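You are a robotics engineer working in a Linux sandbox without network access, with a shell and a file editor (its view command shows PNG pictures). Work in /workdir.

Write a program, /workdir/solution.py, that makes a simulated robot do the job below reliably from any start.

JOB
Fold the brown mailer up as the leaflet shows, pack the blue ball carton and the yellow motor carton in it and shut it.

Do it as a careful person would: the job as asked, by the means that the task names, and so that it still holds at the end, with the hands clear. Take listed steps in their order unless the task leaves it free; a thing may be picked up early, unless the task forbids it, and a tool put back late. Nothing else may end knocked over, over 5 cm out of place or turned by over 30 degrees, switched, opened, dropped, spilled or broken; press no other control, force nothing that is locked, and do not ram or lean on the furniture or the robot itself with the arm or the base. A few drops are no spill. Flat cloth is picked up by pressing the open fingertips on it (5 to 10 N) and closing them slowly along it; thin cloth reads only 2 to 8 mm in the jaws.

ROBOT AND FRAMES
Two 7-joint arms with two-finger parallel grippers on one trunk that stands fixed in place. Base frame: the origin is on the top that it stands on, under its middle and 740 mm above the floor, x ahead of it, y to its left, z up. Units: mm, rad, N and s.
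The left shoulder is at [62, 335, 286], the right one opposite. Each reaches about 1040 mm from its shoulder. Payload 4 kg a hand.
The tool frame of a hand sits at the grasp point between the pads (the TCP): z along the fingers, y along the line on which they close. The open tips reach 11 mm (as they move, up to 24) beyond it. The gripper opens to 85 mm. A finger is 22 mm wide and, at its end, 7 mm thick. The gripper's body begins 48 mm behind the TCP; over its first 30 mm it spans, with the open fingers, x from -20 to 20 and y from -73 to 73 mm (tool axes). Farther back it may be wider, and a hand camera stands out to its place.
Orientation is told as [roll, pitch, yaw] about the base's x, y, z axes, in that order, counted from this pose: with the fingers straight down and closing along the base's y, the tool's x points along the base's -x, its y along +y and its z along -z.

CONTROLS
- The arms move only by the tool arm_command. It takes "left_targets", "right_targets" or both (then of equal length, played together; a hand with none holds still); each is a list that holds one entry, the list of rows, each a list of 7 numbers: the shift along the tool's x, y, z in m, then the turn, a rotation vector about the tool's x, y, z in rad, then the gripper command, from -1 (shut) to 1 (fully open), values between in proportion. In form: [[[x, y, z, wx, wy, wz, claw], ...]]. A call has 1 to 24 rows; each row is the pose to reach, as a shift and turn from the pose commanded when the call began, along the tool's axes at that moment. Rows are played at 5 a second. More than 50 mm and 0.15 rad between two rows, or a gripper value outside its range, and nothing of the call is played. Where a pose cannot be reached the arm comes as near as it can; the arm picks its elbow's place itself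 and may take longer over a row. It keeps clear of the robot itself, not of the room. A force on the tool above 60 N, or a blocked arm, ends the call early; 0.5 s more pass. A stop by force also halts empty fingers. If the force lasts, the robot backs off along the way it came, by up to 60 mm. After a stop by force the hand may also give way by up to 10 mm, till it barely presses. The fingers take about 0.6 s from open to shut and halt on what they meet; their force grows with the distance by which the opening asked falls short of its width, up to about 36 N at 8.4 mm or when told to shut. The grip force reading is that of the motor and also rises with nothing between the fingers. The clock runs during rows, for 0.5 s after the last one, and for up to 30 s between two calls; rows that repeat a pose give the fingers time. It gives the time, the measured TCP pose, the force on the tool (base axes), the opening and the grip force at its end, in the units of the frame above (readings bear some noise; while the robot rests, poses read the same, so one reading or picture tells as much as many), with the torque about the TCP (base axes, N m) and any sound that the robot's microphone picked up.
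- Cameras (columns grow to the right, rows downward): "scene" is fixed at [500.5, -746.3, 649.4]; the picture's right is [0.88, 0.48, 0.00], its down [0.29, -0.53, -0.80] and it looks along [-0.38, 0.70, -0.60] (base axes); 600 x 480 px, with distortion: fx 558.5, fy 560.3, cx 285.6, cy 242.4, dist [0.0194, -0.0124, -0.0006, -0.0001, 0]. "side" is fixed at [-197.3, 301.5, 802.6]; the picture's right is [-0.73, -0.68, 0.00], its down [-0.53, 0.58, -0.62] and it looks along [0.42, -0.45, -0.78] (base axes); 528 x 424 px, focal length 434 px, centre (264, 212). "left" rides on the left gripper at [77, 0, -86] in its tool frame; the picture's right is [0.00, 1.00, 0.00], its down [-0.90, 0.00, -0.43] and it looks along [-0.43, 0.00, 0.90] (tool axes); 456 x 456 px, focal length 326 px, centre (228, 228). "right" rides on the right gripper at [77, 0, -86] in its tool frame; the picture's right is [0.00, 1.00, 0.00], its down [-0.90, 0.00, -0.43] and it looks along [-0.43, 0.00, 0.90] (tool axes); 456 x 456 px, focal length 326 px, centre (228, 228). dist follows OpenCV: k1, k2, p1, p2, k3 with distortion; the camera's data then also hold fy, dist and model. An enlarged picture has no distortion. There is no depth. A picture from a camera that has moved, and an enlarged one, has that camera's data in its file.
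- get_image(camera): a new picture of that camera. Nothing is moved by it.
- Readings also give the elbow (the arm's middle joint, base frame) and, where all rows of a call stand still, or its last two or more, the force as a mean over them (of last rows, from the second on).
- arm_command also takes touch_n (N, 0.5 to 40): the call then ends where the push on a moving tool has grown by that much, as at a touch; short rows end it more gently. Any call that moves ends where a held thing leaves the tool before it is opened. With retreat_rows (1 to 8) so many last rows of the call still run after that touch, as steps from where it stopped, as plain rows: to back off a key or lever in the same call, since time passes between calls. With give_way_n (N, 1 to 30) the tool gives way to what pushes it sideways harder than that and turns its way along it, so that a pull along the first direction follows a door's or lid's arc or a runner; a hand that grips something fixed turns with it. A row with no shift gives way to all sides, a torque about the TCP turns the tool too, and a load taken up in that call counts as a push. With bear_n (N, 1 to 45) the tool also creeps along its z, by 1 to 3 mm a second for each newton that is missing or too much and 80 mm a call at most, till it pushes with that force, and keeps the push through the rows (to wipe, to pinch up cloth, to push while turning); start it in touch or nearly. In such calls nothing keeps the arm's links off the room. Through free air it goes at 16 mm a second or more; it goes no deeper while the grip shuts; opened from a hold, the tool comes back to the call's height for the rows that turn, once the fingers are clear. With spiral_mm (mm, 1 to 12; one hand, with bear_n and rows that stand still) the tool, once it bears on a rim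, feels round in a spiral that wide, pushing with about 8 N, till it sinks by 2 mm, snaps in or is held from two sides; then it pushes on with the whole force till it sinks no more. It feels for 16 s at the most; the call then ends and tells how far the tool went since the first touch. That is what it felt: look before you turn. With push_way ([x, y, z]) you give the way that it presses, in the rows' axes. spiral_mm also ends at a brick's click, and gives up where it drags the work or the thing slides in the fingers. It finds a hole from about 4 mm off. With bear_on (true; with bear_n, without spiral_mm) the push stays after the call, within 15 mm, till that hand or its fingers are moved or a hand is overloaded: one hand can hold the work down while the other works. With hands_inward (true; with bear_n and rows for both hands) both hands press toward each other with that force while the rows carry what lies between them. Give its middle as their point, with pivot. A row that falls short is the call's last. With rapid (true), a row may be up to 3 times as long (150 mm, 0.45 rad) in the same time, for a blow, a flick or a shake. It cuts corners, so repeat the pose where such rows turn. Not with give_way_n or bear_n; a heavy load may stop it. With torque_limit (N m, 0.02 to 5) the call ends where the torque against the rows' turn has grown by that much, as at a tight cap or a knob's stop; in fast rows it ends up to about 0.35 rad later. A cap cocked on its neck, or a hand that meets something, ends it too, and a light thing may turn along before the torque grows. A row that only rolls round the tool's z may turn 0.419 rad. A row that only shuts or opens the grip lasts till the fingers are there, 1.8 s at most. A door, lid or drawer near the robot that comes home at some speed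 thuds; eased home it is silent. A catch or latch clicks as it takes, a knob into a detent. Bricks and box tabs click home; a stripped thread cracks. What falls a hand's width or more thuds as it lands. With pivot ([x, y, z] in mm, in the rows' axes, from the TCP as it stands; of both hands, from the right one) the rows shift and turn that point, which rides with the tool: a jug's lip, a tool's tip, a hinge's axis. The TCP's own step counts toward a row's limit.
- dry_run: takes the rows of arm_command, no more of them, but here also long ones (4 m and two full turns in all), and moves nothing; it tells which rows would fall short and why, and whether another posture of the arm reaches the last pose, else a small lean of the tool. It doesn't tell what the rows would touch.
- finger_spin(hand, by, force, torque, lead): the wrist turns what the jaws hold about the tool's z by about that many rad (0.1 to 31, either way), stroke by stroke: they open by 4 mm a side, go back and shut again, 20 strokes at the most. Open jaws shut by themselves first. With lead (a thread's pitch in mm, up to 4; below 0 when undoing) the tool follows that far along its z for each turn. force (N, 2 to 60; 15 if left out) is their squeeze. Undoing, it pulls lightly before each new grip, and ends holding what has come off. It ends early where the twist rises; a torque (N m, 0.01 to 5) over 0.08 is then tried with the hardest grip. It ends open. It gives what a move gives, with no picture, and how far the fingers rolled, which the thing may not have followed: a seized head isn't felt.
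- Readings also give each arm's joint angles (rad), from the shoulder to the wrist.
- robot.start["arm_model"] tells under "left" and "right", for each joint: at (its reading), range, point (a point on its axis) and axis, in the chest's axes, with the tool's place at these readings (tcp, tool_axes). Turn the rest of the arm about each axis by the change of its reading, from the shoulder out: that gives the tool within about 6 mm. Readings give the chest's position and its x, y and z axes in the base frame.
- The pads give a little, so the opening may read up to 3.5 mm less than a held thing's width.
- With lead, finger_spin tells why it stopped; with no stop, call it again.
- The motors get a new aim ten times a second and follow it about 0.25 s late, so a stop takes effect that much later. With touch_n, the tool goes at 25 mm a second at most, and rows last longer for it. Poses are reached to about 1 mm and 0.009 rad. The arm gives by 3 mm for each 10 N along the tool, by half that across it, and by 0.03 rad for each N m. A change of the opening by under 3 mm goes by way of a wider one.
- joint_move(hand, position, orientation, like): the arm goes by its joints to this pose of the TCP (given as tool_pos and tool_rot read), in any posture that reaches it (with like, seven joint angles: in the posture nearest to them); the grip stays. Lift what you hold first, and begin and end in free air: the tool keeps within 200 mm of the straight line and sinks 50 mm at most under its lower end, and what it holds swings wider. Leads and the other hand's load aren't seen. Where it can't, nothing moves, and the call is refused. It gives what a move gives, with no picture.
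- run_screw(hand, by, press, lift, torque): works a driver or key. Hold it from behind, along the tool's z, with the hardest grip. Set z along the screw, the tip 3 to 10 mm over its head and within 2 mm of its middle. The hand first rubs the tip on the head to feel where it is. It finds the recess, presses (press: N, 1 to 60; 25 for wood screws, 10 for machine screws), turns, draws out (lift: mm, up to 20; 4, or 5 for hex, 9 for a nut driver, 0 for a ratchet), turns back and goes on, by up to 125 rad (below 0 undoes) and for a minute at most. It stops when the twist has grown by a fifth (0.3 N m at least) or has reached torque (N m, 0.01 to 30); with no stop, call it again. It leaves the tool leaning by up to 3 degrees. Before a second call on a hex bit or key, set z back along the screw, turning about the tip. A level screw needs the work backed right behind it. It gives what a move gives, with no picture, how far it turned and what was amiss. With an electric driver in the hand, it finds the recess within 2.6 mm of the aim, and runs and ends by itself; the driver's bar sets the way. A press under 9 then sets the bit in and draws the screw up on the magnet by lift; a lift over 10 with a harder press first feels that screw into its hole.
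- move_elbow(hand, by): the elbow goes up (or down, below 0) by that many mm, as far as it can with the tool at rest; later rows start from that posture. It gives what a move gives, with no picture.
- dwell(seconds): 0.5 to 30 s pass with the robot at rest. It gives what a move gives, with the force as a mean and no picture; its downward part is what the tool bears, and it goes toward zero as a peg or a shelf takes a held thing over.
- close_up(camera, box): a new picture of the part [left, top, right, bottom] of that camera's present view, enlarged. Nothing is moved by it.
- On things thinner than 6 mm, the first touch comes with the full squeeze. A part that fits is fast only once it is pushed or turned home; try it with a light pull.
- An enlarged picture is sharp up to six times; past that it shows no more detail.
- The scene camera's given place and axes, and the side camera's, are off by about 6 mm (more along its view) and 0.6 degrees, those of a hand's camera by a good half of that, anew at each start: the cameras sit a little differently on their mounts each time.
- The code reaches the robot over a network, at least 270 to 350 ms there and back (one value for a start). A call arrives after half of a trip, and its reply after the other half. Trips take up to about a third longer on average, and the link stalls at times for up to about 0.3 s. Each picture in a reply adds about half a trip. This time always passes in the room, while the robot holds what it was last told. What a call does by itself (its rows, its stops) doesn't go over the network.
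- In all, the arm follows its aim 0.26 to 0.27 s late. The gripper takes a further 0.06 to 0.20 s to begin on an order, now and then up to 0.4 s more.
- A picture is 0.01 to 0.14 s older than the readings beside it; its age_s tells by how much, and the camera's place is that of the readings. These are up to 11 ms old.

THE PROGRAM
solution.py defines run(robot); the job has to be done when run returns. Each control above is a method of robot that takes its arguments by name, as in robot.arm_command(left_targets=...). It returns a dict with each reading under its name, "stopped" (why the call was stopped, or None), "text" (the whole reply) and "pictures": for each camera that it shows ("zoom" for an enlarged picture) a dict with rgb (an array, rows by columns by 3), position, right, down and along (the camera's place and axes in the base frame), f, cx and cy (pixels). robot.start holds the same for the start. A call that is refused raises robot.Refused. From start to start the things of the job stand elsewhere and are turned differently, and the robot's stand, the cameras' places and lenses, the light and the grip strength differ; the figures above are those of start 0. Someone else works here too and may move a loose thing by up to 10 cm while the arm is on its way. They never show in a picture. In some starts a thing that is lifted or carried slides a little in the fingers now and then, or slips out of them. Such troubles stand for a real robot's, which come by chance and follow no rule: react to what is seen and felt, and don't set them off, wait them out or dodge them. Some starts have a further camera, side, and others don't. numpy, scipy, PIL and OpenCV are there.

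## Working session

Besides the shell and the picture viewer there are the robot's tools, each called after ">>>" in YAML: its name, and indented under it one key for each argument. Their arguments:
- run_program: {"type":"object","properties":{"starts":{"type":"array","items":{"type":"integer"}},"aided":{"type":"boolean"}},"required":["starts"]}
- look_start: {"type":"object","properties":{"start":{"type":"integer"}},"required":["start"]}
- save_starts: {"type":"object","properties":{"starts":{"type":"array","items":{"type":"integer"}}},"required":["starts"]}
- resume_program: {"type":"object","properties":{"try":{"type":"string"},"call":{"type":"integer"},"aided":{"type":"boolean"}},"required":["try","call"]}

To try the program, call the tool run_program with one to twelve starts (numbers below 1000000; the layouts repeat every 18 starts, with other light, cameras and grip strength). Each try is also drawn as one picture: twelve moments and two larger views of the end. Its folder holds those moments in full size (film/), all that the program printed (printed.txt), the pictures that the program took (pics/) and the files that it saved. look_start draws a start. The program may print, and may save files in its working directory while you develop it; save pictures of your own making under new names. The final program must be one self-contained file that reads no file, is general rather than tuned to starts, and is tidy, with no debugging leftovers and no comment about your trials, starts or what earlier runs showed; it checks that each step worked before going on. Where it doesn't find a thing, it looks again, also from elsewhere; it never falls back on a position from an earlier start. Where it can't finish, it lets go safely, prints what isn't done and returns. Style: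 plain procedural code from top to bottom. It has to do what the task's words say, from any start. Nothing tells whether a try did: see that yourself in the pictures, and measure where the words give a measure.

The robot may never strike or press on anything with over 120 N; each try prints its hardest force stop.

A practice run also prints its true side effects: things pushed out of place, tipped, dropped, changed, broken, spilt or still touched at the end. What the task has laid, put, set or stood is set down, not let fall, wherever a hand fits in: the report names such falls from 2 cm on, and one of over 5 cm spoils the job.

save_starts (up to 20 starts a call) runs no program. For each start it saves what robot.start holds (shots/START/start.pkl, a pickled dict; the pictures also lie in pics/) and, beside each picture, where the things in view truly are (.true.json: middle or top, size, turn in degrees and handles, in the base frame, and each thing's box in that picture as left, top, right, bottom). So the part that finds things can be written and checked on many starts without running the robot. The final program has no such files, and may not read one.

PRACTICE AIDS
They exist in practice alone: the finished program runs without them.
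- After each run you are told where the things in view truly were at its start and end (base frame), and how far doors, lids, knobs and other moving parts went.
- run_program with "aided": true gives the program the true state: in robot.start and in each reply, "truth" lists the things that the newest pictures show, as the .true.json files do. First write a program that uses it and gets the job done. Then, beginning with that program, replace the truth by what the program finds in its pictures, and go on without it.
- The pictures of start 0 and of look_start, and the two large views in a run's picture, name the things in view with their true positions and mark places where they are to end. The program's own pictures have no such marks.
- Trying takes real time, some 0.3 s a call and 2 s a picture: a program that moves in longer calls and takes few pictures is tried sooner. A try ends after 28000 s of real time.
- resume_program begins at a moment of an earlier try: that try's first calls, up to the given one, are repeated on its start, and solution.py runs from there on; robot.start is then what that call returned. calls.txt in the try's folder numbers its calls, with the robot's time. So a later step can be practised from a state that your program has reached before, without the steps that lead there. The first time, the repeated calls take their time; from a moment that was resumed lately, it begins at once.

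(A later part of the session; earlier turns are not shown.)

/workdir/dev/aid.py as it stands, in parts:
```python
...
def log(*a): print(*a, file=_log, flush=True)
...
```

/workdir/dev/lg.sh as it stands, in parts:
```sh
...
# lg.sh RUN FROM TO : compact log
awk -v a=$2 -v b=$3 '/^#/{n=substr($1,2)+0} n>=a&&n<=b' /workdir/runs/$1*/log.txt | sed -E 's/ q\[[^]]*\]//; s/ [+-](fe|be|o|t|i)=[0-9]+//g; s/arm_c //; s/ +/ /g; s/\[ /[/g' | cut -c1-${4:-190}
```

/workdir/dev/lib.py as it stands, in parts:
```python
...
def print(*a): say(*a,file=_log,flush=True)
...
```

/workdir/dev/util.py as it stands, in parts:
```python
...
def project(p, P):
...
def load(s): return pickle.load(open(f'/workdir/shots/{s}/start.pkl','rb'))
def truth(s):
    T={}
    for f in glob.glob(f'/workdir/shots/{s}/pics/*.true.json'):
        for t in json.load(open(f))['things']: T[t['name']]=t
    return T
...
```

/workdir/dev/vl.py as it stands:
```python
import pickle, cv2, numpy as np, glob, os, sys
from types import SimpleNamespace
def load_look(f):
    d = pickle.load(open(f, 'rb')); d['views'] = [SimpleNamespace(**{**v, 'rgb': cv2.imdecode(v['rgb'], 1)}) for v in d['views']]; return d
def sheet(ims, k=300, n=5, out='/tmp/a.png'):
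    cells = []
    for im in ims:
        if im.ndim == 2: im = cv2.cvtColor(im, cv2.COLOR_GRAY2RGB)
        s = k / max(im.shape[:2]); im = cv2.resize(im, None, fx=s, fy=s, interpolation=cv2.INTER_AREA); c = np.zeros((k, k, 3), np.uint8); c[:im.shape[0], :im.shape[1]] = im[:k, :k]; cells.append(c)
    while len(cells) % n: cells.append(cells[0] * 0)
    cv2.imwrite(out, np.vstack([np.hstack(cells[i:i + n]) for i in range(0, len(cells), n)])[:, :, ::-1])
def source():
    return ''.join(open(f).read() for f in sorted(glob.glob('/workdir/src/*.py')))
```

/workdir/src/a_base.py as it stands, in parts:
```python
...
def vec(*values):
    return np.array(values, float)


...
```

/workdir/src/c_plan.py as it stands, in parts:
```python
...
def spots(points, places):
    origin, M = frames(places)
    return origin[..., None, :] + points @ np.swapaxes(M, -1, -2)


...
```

View /tmp/a.png

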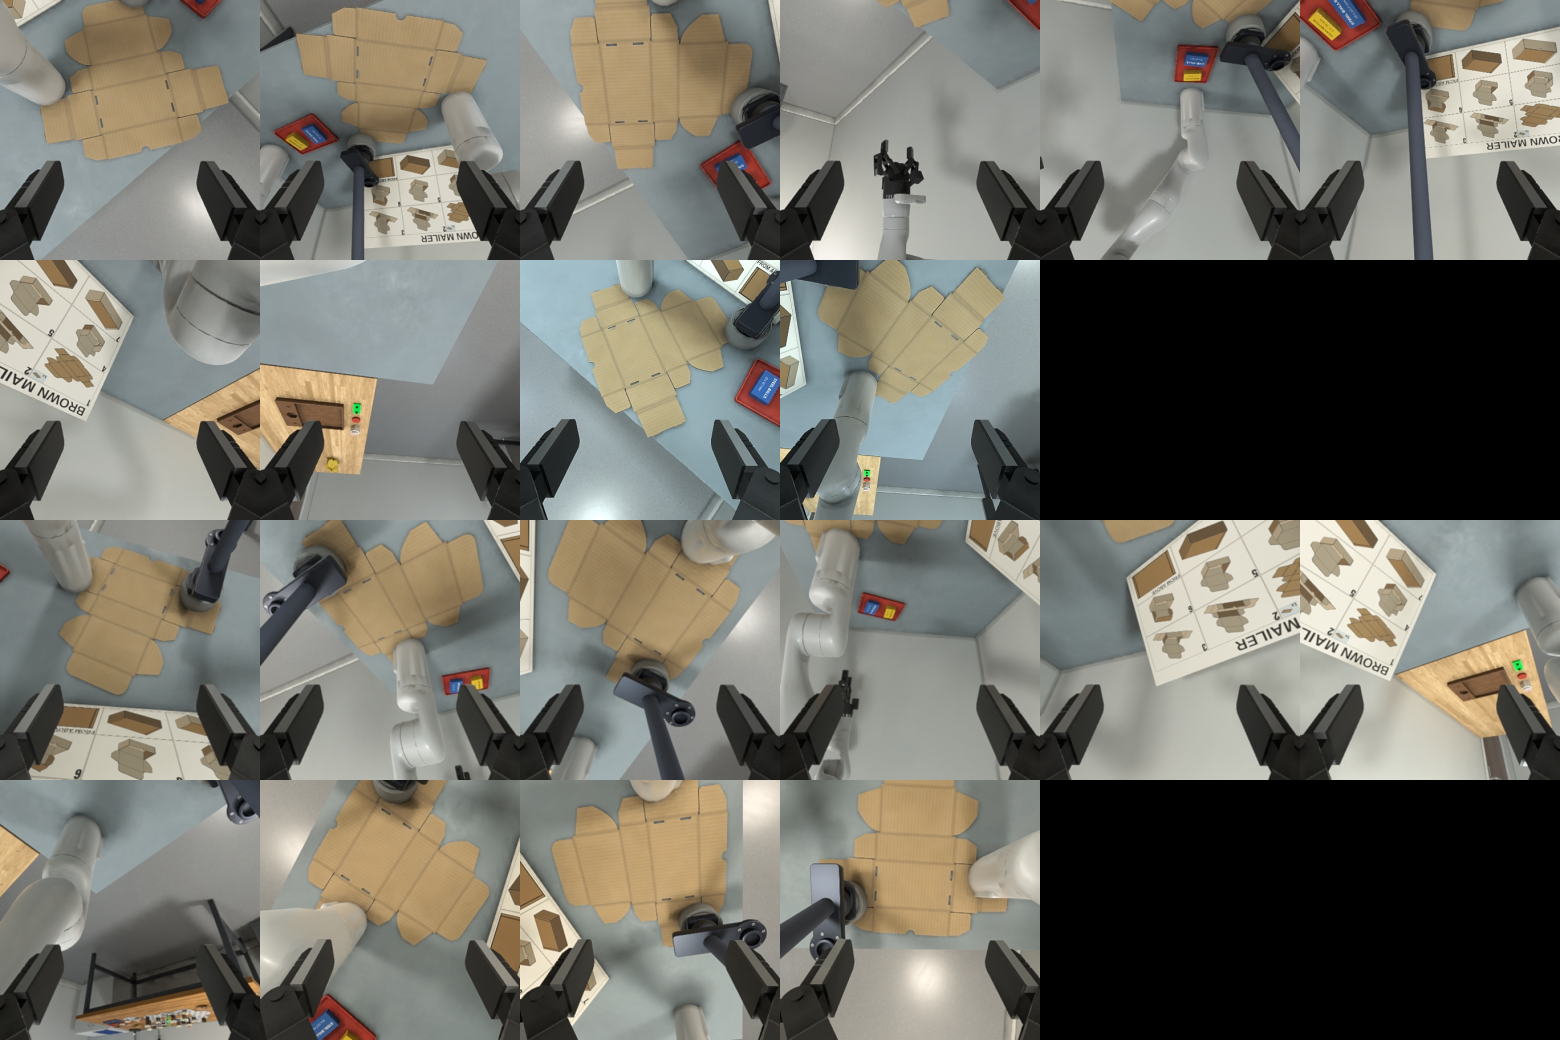

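```bash
cd /workdir; for s in 0 11 6; do echo == $s; cut -c1-200 runs/034_start$s/log.txt | sed -E 's/ F\[[^]]*\] w[0-9.]*//; s/ +/ /g; s/go_to_view>swing_to//; s/it found no way there; nothing moved//; s/@.*//' ; done
```

```text
== 0
#1 8/8 joint tour_blank> r tip[ -39 -120 319] q[-0.8 0.4 -0.9 1.7 -0.1 1.7 2.3] 
#3 17/18 joint tour_blank> r tip[ 19 -105 374] q[ 0.1 0.1 -0.1 1.5 -0.2 1.8 -0.6] 
#5 24/26 joint tour_blank> r tip[ 10 48 339] q[-0.1 -0.3 -0.8 1.9 -0.1 1.5 -2.7] 
#7 37/40 joint tour_bench> r tip[ -8 31 456] q[ 2.2 -0.7 -0. 2. 0.7 1.8 1.8] 
#9 48/51 joint tour_bench> r tip[ -5 -25 456] q[ 0.6 -0.3 0.7 1.8 -0.5 1.7 -1.4] 
#11 53/56 joint tour_bench> r tip[ 44 120 441] q[ 2.2 -0.3 1.2 1.6 -0.3 1.7 -1.4] 
#13 57/60 joint tour_bench> r tip[-172 182 423] q[ 2. -0.4 0.3 1.8 -0.2 1.9 -1.1] 
#15 65/70 joint tour_bench> r tip[-259 -19 423] q[ 0.1 -0.6 -0.1 1.9 0.4 1.8 1.7] 
#17 70/75 joint _run_module_as_main>_run_code>swing_to r tip[ -2 -163 318] q[0.2 0. 0. 1.8 0. 1.4 3. ] 
#18 73/78 joint tour_blank> l tip[232 -49 318] q[ 0.4 0.6 -0. 1.3 -0.6 1.7 2.1] 
#20 86/94 joint tour_blank> l tip[125 143 374] q[ 0. -0.2 -0.9 1.8 -0.3 1.2 -2.7] 
#22 REFUSED joint_move left 
#23 95/102 joint tour_blank> l tip[ 53 183 345] q[ 2.7 0.2 1.2 1.6 0.1 1.3 -2.3] 
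#24 REFUSED joint_move left 
#25 97/104 joint tour_blank> l tip[ 35 193 339] q[ 2.6 0.2 1. 1.6 0.1 1.3 -2.1] 
#26 98/105 joint tour_blank> l tip[ 16 203 331] q[ 2.6 0.3 0.9 1.6 0.2 1.3 -1.9] 
#27 REFUSED joint_move left 
#28 REFUSED joint_move left 
#29 REFUSED joint_move left 
#30 REFUSED joint_move left 
#31 REFUSED joint_move left 
#32 REFUSED joint_move left 
#33 REFUSED joint_move left 
== 11
#1 3/3 joint tour_blank> l tip[-98 281 318] q[ 0.6 0.7 0. 1.1 -0.6 1.8 2.2] 
#3 16/17 joint tour_blank> l tip[-138 120 374] q[ 1. -0. 0. 1.7 -0.3 1.3 -2. ] 
#5 21/22 joint tour_blank> l tip[ -7 43 339] q[ 1.1 0.4 -0.7 1.3 0.3 1.5 -0.7] 
#7 REFUSED joint_move left 
#8 REFUSED joint_move left 
#9 26/26 joint tour_bench> l tip[ 1 -33 344] q[ 1.7 0.2 -0. 1.5 0.2 1.2 -0.7] 
#10 REFUSED joint_move left 
#11 REFUSED joint_move left 
#12 REFUSED joint_move left 
#13 REFUSED joint_move left 
#14 REFUSED joint_move left 
#15 34/34 joint tour_bench> l tip[ 49 -141 392] q[ 2. 0.3 0. 1.3 0.1 1.1 -2.3] 
#16 REFUSED joint_move left 
#17 REFUSED joint_move left 
#18 40/40 joint tour_bench> l tip[-93 163 456] q[ 0.1 -0.3 -0.6 1.8 -0.6 1.1 -2.4] 
#20 52/55 joint tour_bench> l tip[-70 251 423] q[ 1.3 0.2 -0. 1.3 0.3 1.4 2.2] 
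#22 57/60 joint tour_bench> l tip[-180 166 423] q[1.8 0.3 0.7 1.2 0.2 1.9 1. ] 
#24 63/67 joint tour_bench> l tip[-307 28 423] q[ 2.4 -0.2 1.1 1.6 -0.1 1.9 -0.7] 
#26 73/78 joint _run_module_as_main>_run_code>swing_to l tip[-125 496 289] q[ 0.7 0.8 -0. 0.6 0. 1.7 2.5] 
#27 82/89 joint tour_blank> r tip[ 84 104 325] q[-0. -0.4 0. 2.1 -0.3 1.6 2.1] 
#29 89/97 joint tour_blank> r tip[ -9 50 339] q[ 2.2 -0.3 0.5 2. 0.1 1.6 2.8] 
#31 102/113 joint tour_blank> r tip[ 5 -51 325] q[ 2.3 -0.1 -0.1 1.9 0.2 1.6 -2.4] 
== 6
#1 1/1 arm_c tour_blank>go_to_view>rise r tip[ 192 -274 289] q[-0.6 0.5 -1.1 1.4 0.5 1.4 2.6] 
#2 4/4 joint tour_blank> r tip[ 136 -161 319] q[-0.3 0.7 -0.6 1.2 -0.1 2. 2.5] 
#4 14/15 joint tour_blank> r tip[ -19 -106 374] q[-0.2 -0.2 -0. 1.8 -0.2 1.7 -0.8] 
#6 19/20 joint tour_blank> r tip[-10 49 339] q[ 1.1 -0.3 -0. 2. 0. 1.4 -0.4] 
#8 REFUSED joint_move right 
#9 24/25 joint tour_bench> r tip[ 10 7 350] q[ 1.7 -0.6 0. 2.2 0.5 1.4 -1.2] 
#10 REFUSED joint_move right 
#11 26/27 joint tour_bench> r tip[ 16 -3 353] q[ 1.9 -0.6 -0. 2.3 0.6 1.5 -1.5] 
#12 29/29 joint tour_bench> r tip[ 20 -14 356] q[ 2.2 -0.6 -0. 2.3 0.7 1.7 -1.8] 
#13 30/31 joint tour_bench> r tip[ 25 -24 359] q[ 2.4 -0.6 -0. 2.4 0.7 1.8 -2.1] 
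#14 REFUSED joint_move right 
#15 35/36 joint tour_bench> r tip[136 -68 358] q[ 0.9 -0.5 -0. 2.3 0.7 0.7 -1. ] 
#17 46/48 joint tour_bench> r tip[ -21 -110 368] q[-2.2 0.3 -1.3 2.1 -0.6 1.6 2.3] 
#19 REFUSED joint_move right 
#20 REFUSED joint_move right 
#21 51/54 joint tour_bench> r tip[-65 -60 367] q[-1.3 0. -0.1 2.2 -0.4 1.9 2.8] 
#22 REFUSED joint_move right 
#23 55/58 joint tour_bench> r tip[128 -71 369] q[-0.4 0.6 -0.6 1.5 -0.5 1.9 2.3] 
#25 57/61 joint tour_bench> r tip[-41 10 363] q[-0.3 0.4 -0.9 1.8 -0.3 1.9 2.5] 
#27 70/77 joint tour_bench> r tip[-122 -147 358] q[ 1.5 0.2 1.4 2. 0.3 1.8 -2.5] 
#29 84/94 joint _run_module_as_main>_run_code>swing_to r tip[ 192 -275 289] q[ 0.1 0.3 -0. 1.5 0. 1.3 3.1] 
#30 87/98 joint tour_blank> l tip[251 62 318] q[ 0.3 0.5 -0.1 1.4 -0.6 1.6 2.1] 
#32 97/111 joint tour_blank> l tip[144 110 374] q[ 0.9 0.1 0.1 1.6 -0.3 1.4 -1.8] 
#34 103/116 joint tour_blank> l tip[ -2 58 340] q[ 1. 0.4 -0.6 1.2 0.3 1.5 -0.9] 
```

```bash
cd /workdir; cat > dev/t4.py <<'EOF'
import sys,os; sys.path.insert(0,'/workdir/dev')
from vl import *; import util
exec(source()); np.set_printoptions(precision=2,suppress=True,linewidth=200)
def at(p,P):
    u,v=util.project(p,P); H,W=p['rgb'].shape[:2]; ok=(u>2)&(u<W-2)&(v>2)&(v<H-2)
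    return p['rgb'][v[ok].astype(int),u[ok].astype(int)].astype(float)+4
def ch(c): return np.stack([np.log(c[:,0]/c[:,1]),np.log(c[:,1]/c[:,2]),c.mean(1)],1)
rows={k:[] for k in ('card','bench','blue','yellow','red','floor')}
for s in range(18):
    d=util.load(s); T=util.truth(s); m=T['brown mailer']; pl=vec(*m['centre'][:2],m['yaw'])
    g=np.array([(u,v,3) for u in range(-150,151,10) for v in range(-40,41,10)],float)
    ring=np.array([(u*k,v,0) for k in (1,-1) for u in range(170,230,10) for v in range(80,160,10)],float)
    for n,p in d['pictures'].items():
        sets={'card':spots(g,pl),'bench':spots(ring,pl),'floor':spots(g*vec(1,1,0)+vec(0,-330,0),pl)}
        for c,k in (('blue ball carton','blue'),('yellow motor carton','yellow')):
            if c in T: t=T[c]; sets[k]=spots(np.array([(u,v,t['foot_top_z'][1]) for u in range(-24,25,4) for v in range(-12,13,4)],float),vec(*t['centre'][:2],t['yaw']))
        if 'order tray' in T: t=T['order tray']; sets['red']=spots(np.array([(u,v,4) for u in (-52,-48,48,52) for v in range(-60,61,6)],float),vec(*t['centre'][:2],t['yaw']))
        for k,P in sets.items():
            c=at(p,P)
            if len(c)>len(P)*.7:
                c=ch(c); md=np.median(c,0)
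                if np.median(np.abs(c[:,:2]-md[:2]))<.06: rows[k].append(md)
for k,r in rows.items():
    r=np.array(r); keep={'card':r[:,0]+r[:,1]>.3,'blue':r[:,0]+r[:,1]<-.5,'yellow':r[:,1]>.7,'red':r[:,0]>.5}.get(k,r[:,2]>50); r=r[keep]
    print(k,len(r),'rg',np.percentile(r[:,0],[0,10,50,90,100]),'gb',np.percentile(r[:,1],[0,10,50,90,100]),'sum',np.percentile(r[:,0]+r[:,1],[0,10,50,90,100]),'val',np.percentile(r[:,2],[0,50,100]))
ims=[]
for s,ks in ((0,(5,8,9,12)),(6,(5,7,8,10)),(11,(0,4,7,11))):
    d=load_look(f'/workdir/runs/034_start{s}/look001.pkl')
    for k in ks:
        c=cv2.GaussianBlur(d['views'][k].rgb.astype('f4'),(0,0),1.5)+4; a=np.log(c[...,0]/c[...,1]); b=np.log(c[...,1]/c[...,2])
        ims.append(np.clip(128+np.dstack([a,b,a*0])*600,0,255).astype('u1'))
sheet(ims,330,4)
EOF
python3 dev/t4.py
```

```text
card 31 rg [0.1  0.13 0.16 0.18 0.21] gb [0.19 0.22 0.28 0.31 0.39] sum [0.32 0.36 0.43 0.52 0.58] val [121.   155.67 178.  ]
bench 36 rg [-0.21 -0.13 -0.07 -0.03 -0.01] gb [-0.17 -0.08 -0.03  0.02  0.08] sum [-0.3  -0.21 -0.1  -0.01  0.05] val [ 81.   147.   197.83]
blue 19 rg [-0.58 -0.54 -0.46 -0.35 -0.34] gb [-0.53 -0.52 -0.45 -0.36 -0.34] sum [-1.11 -1.06 -0.91 -0.71 -0.69] val [ 93.33 112.33 142.33]
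yellow 26 rg [0.04 0.1  0.16 0.2  0.24] gb [0.84 0.96 1.18 1.36 1.45] sum [0.96 1.08 1.37 1.52 1.61] val [117.33 154.17 191.33]
red 22 rg [0.51 0.66 0.87 0.94 1.  ] gb [0.02 0.04 0.12 0.2  0.22] sum [0.62 0.69 0.97 1.13 1.22] val [ 72.33  96.42 150.67]
floor 49 rg [-0.19 -0.07 -0.01  0.03  0.05] gb [-0.1  -0.06 -0.    0.05  0.13] sum [-0.29 -0.12 -0.    0.07  0.16] val [ 59.33 154.   226.  ]
```

View /tmp/a.png

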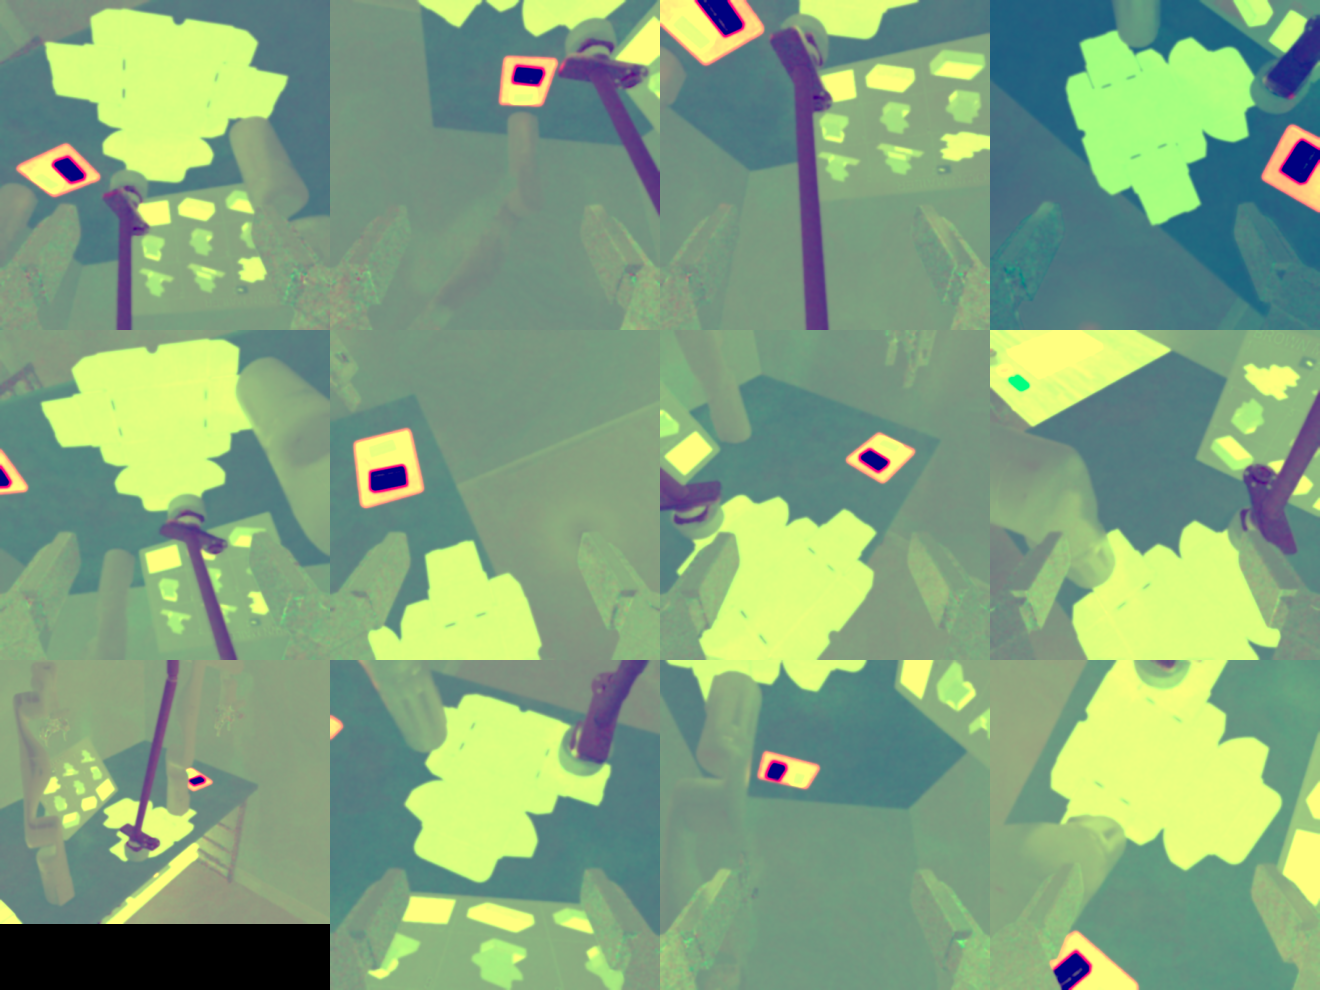

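```bash
cd /workdir; ls; ls src dev runs; wc -l src/* dev/*.py; cat src/a_base.py src/b_motion.py
```

```text
__pycache__
dev
pics
runs
shots
solution.py
src
start0
dev:
aid.py
build.sh
e1.py
e2.py
e3.py
e4.py
e5.py
e6.py
e7.py
e8.py
e9.py
fake.py
geo.py
lg.sh
lgs.sh
lib.py
mk.sh
mont.py
steps.py
t1.py
t2.py
t3.py
t4.py
truthlook.py
util.py
vl.py
x1.py
x2.py

runs:
002_start15
003_start1
004_start1
005_start10
006_start10
007_start0
008_start1
009_start1
010_start1
011_start1
012_start1
013_start1
014_start15
015_start8
016_start8
017_start8
018_start8
019_start8
020_start8
021_start8
022_start8
023_start8
024_start8
025_start8
026_start8
027_start8
028_start8
029_start8
030_start8
031_start8
032_start8
033_start8
034_start0
034_start11
034_start2
034_start6

src:
a_base.py
b_motion.py
c_plan.py
d1_views.py
e_hold.py
f_steps.py
  182 src/a_base.py
  111 src/b_motion.py
  258 src/c_plan.py
  101 src/d1_views.py
  139 src/e_hold.py
  287 src/f_steps.py
   53 dev/aid.py
   21 dev/e1.py
   35 dev/e2.py
   18 dev/e3.py
   16 dev/e4.py
   17 dev/e5.py
   10 dev/e6.py
    7 dev/e7.py
    8 dev/e8.py
   10 dev/e9.py
   29 dev/fake.py
   90 dev/geo.py
  143 dev/lib.py
    9 dev/mont.py
   86 dev/steps.py
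   14 dev/t1.py
   14 dev/t2.py
    5 dev/t3.py
   32 dev/t4.py
   11 dev/truthlook.py
   23 dev/util.py
   13 dev/vl.py
    6 dev/x1.py
    9 dev/x2.py
 1757 total
"""Folds the brown mailer, packs the two cartons in it and shuts it.

Lengths are in mm, angles in degrees and forces in N unless a name says otherwise.
The mailer's own frame has u along its long walls, v towards the lid and z up.
A place is (x, y, yaw) of that frame on the bench; a pose is (position, axes, opening) of a hand.
"""
from itertools import product
from types import SimpleNamespace

import cv2
import numpy as np
from scipy.optimize import least_squares
from scipy.spatial.transform import Rotation

U, V, Z = np.eye(3)
HANDS = ('left', 'right')
SIDE = {'left': 1, 'right': -1}
OTHER = {'left': 'right', 'right': 'left'}
DOWN = np.diag([-1.0, 1.0, -1.0])       # the tool's axes at zero roll, pitch and yaw
UPPER_ARM, FOREARM, HAND_LENGTH = 421.0, 314.4, 309.5
CORNER = np.array([-11.0, 0.0, 0.0])    # the fingertips' narrow edge, on the side away from the camera
CLEAR = 300.0                           # a hand at this height passes over everything on the bench
CARD = 3.0
CARTONS = {'blue': (72.0, 44.0, 17.0), 'yellow': (62.0, 36.0, 20.0)}
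TRAY_FLOOR = 4.0

S = SimpleNamespace()                   # what is known of the robot, the room and the mailer


class Failed(Exception):
    """A step did not come out as it should."""


# ---------------------------------------------------------------- geometry

def vec(*values):
    return np.array(values, float)


def cos(deg):
    return np.cos(np.radians(deg))


def sin(deg):
    return np.sin(np.radians(deg))


def wrap(angle, half=180.0):
    return (angle + half) % (2 * half) - half


def dot(a, b):
    return np.einsum('...i,...i->...', a, b)


def length(v):
    return np.sqrt(dot(v, v))


def unit(v):
    v = np.asarray(v, float)
    return v / np.maximum(length(v), 1e-9)[..., None]


def rot(axis, deg):
    return Rotation.from_rotvec(unit(axis) * np.radians(deg)).as_matrix()


def heading(deg):
    return np.stack([cos(deg), sin(deg), 0 * cos(deg)], -1)


def axes(z, x):
    """Axes with this z, and with x as near to the one given as can be."""
    z = unit(z)
    x = unit(x - z * dot(x, z))
    return np.column_stack([x, np.cross(z, x), z])


def lean(deg, way, camera):
    """Axes of a hand that points down, its wrist leaning towards way and its camera facing camera."""
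    return axes(-(cos(deg) * Z + sin(deg) * unit(way)), camera)


def tip_length(opening):
    """How far the fingertips reach beyond the grasp point."""
    return np.sqrt(57.5 ** 2 - (opening / 2 - 5.5) ** 2) - 33.2


def tips(point, R, opening=0.0, offset=(0, 0, 0)):
    """The pose that puts a spot of the fingertips, offset from their middle, at point."""
    return np.asarray(point, float) - R @ (vec(0, 0, tip_length(opening)) + offset), R, opening


def shifted(pose, shift):
    return pose[0] + shift, pose[1], pose[2]


def opened(pose, opening):
    return pose[0], pose[1], opening


def above(pose):
    return shifted(pose, Z * max(0.0, CLEAR - pose[0][2]))


def frames(places):
    """Origins and axes of one place or of an array of places."""
    places = np.asarray(places, float)
    u, v = heading(places[..., 2]), heading(places[..., 2] + 90)
    return places * vec(1, 1, 0), np.stack([u, v, np.cross(u, v)], -1)


def placed(pose, place=None):
    """A pose in the mailer's frame, told in the base frame."""
    origin, M = frames(S.place if place is None else place)
    return origin + M @ pose[0], M @ pose[1], pose[2]


def unplaced(pose):
    origin, M = frames(S.place)
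    return M.T @ (pose[0] - origin), M.T @ pose[1], pose[2]


# ---------------------------------------------------------------- the mailer

def rectangle(u0, u1, v0, v1):
    return [(u0, v0), (u1, v0), (u1, v1), (u0, v1)]


def make_panels():
    """Each panel's parent, a point on its crease, the crease's direction and its outline on the flat blank."""
    panels = {
        'base': (None, (0, 0), (1, 0), rectangle(-93, 93, -54, 54)),
        'front': ('base', (0, -54), (-1, 0), rectangle(-90.2, 90.2, -114.5, -54)),
        'back': ('base', (0, 54), (1, 0), rectangle(-90.2, 90.2, 54, 115)),
        'lid': ('back', (0, 115), (1, 0), rectangle(-82.5, 82.5, 115, 219.3)),
        'flap': ('lid', (0, 219.3), (1, 0), [(-77.7, 219.3), (77.7, 219.3), (77.7, 254), (71, 268), (57, 274.3),
                                             (-57, 274.3), (-71, 268), (-77.7, 254)])}
    ear = [(90.2, 57), (136.5, 57), (139.7, 60), (139.7, 97), (114.5, 111), (90.2, 112.5)]
    wing = [(82.5, 117.5), (97, 122), (110, 130), (123, 145), (134, 162), (134, 194.5), (82.5, 212)]
    for s in (1, -1):
        for name, parent, crease, outline in (
                ('front ear', 'front', 90.2, [(u, -v) for u, v in ear]),
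                ('back ear', 'back', 90.2, ear),
                ('outer', 'base', 93, rectangle(93, 154.3, -55.3, 55.3)),
                ('top', ('outer', s), 154.3, rectangle(154.3, 160.7, -51, 51)),
                ('inner', ('top', s), 160.7, [(160.7, -51), (219.5, -48), (219.5, 48), (160.7, 51)]),
                ('wing', 'lid', 82.5, wing)):
            panels[name, s] = (parent, (s * crease, 0), (0, -s), [(s * u, v) for u, v in outline])
    return panels


PANELS = make_panels()


def panel_frames(folds):
    """The turn and shift that take each panel from the flat blank to where these folds put it."""
    result = {}
    for name, (parent, point, way, _) in PANELS.items():
        R, t = result.get(parent, (np.eye(3), np.zeros(3)))
        Q, crease = rot(vec(*way, 0), folds.get(name, 0.0)), vec(*point, CARD / 2)
        result[name] = R @ Q, t + R @ (crease - Q @ crease)
    return result


def mailer_points(folds):
    """Corners and edge middles of all panels, in the mailer's frame."""
    points = []
    for name, (R, t) in panel_frames(folds).items():
        corners = np.array([(u, v, CARD / 2) for u, v in PANELS[name][3]])
        if len(corners) == 4:
            corners = np.vstack([corners, (corners + np.roll(corners, 1, 0)) / 2])
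        points.extend(corners @ R.T + t)
    points = np.array(points)
    return points[np.unique(np.round(points / 20), axis=0, return_index=True)[1]]


def swung(crease, outward, deg, radius):
    """A point on the outer face of a panel that has been folded up by deg."""
    return crease + radius * (cos(deg) * outward + sin(deg) * Z) + CARD / 2 * (sin(deg) * outward - cos(deg) * Z)


# ---------------------------------------------------------------- moving the arms

def call(control, **arguments):
    reply = getattr(S.robot, control)(**arguments)
    S.readings.update(reply)
    S.clicks += sum(line.count('click') for line in reply['text'].split('\n') if line.startswith('heard'))
    return reply


def width(hand):
    return S.readings[hand + '_grip_width']


def measured(hand):
    R = Rotation.from_euler('xyz', S.readings[hand + '_tool_rot']).as_matrix() @ DOWN
    return np.array(S.readings[hand + '_tool_pos'], float), R, S.aim[hand][2]


def between(a, b, step, turn):
    """Evenly spaced poses after a up to b, at most step (mm) and turn (rad) apart."""
    spin = Rotation.from_matrix(a[1].T @ b[1]).as_rotvec()
    count = int(max(length(b[0] - a[0]) / step, length(spin) / turn)) + 1
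    return [(a[0] + (b[0] - a[0]) * t, a[1] @ Rotation.from_rotvec(spin * t).as_matrix(), a[2] + (b[2] - a[2]) * t)
            for t in np.arange(1, count + 1) / count]


def glide(hand, poses, step=45.0, turn=0.14, **options):
    """Moves a hand through poses in the base frame. Returns whether a touch ended the move."""
    rows = []
    for pose in poses:
        rows += between(rows[-1] if rows else S.aim[hand], pose, step, turn)
    while rows:
        part, (p, R, _) = rows[:24], S.aim[hand]
        targets = [[*map(float, R.T @ (q - p) / 1000), *map(float, Rotation.from_matrix(R.T @ Q).as_rotvec()),
                    float(np.clip(opening / 42.5 - 1, -1, 1))] for q, Q, opening in part]
        stopped = call('arm_command', **{hand + '_targets': [targets]}, **options)['stopped'] or ''
        S.aim[hand] = part[-1]
        now = measured(hand)
        astray = length(now[0] - part[-1][0]) > 22 or np.trace(now[1].T @ part[-1][1]) < 2.97
        if stopped or astray or 'bear_n' in options:
            S.aim[hand] = now
        if 'left the tool' in stopped:
            rest = rows[min(int(np.argmin([length(row[0] - now[0]) for row in part])) + 1, len(rows) - 1):]
            rows = between(now, rest[0], step, turn) + rest[1:]
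        elif stopped and 'touch_n' in options:
            return True
        elif stopped or (astray and 'bear_n' not in options):
            raise Failed(f'the {hand} hand did not get through' + (f' ({stopped})' if stopped else ''))
        else:
            rows = rows[24:]
    return False


def work(hand, poses, step=45.0, turn=0.14, **options):
    """Moves a hand through poses in the mailer's frame."""
    return glide(hand, [placed(pose) for pose in poses], step, turn, **options)


def set_grip(hand, opening):
    glide(hand, [opened(S.aim[hand], opening)])


def wait(seconds):
    call('dwell', seconds=seconds)


def rise(hand):
    """Takes a hand straight up until it is above everything on the bench."""
    if S.aim[hand][0][2] < CLEAR - 30:
        try:
            glide(hand, [above(S.aim[hand])])
        except Failed:
            if measured(hand)[0][2] < CLEAR - 80:
                raise
        S.aim[hand] = measured(hand)


def swing_to(hand, pose, swivel):
    """Goes to a pose in free air by the joints, with the elbow swung as planned."""
    start = measured(hand)
    for stops in (1, 2, 4):
        try:
            for p, R, _ in between(start, pose, length(pose[0] - start[0]) / (stops - 0.5) + 1, np.inf):
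                like = np.clip(posture(hand, p, R, swivel)[0], -3.05, 3.05)
                reply = call('joint_move', hand=hand, position=p.tolist(), like=like.tolist(),
                             orientation=Rotation.from_matrix(R @ DOWN).as_euler('xyz').tolist())
                S.aim[hand] = start = measured(hand)
                if reply['stopped']:
                    raise Failed(f'the {hand} arm was stopped on its way ({reply["stopped"]})')
            return
        except S.robot.Refused:
            continue
    raise Failed(f'the {hand} arm finds no way to its next pose')


def travel(hand, pose, swivel=0.0):
    """Goes up, over everything and straight down to a pose in the base frame."""
    rise(hand)
    swing_to(hand, above(pose), swivel)
    if pose[0][2] < CLEAR or abs(pose[2] - S.aim[hand][2]) > 1:
        glide(hand, [opened(S.aim[hand], pose[2]), pose])
        S.aim[hand] = measured(hand)


def raise_elbow(hand):
    """Undoes the elbow's drift to one side."""
    p, R, _ = measured(hand)
    if np.abs(S.readings[hand + '_elbow'] - posture(hand, p, R, 0.0)[1]).max() > 70:
        call('move_elbow', hand=hand, by=100)
```

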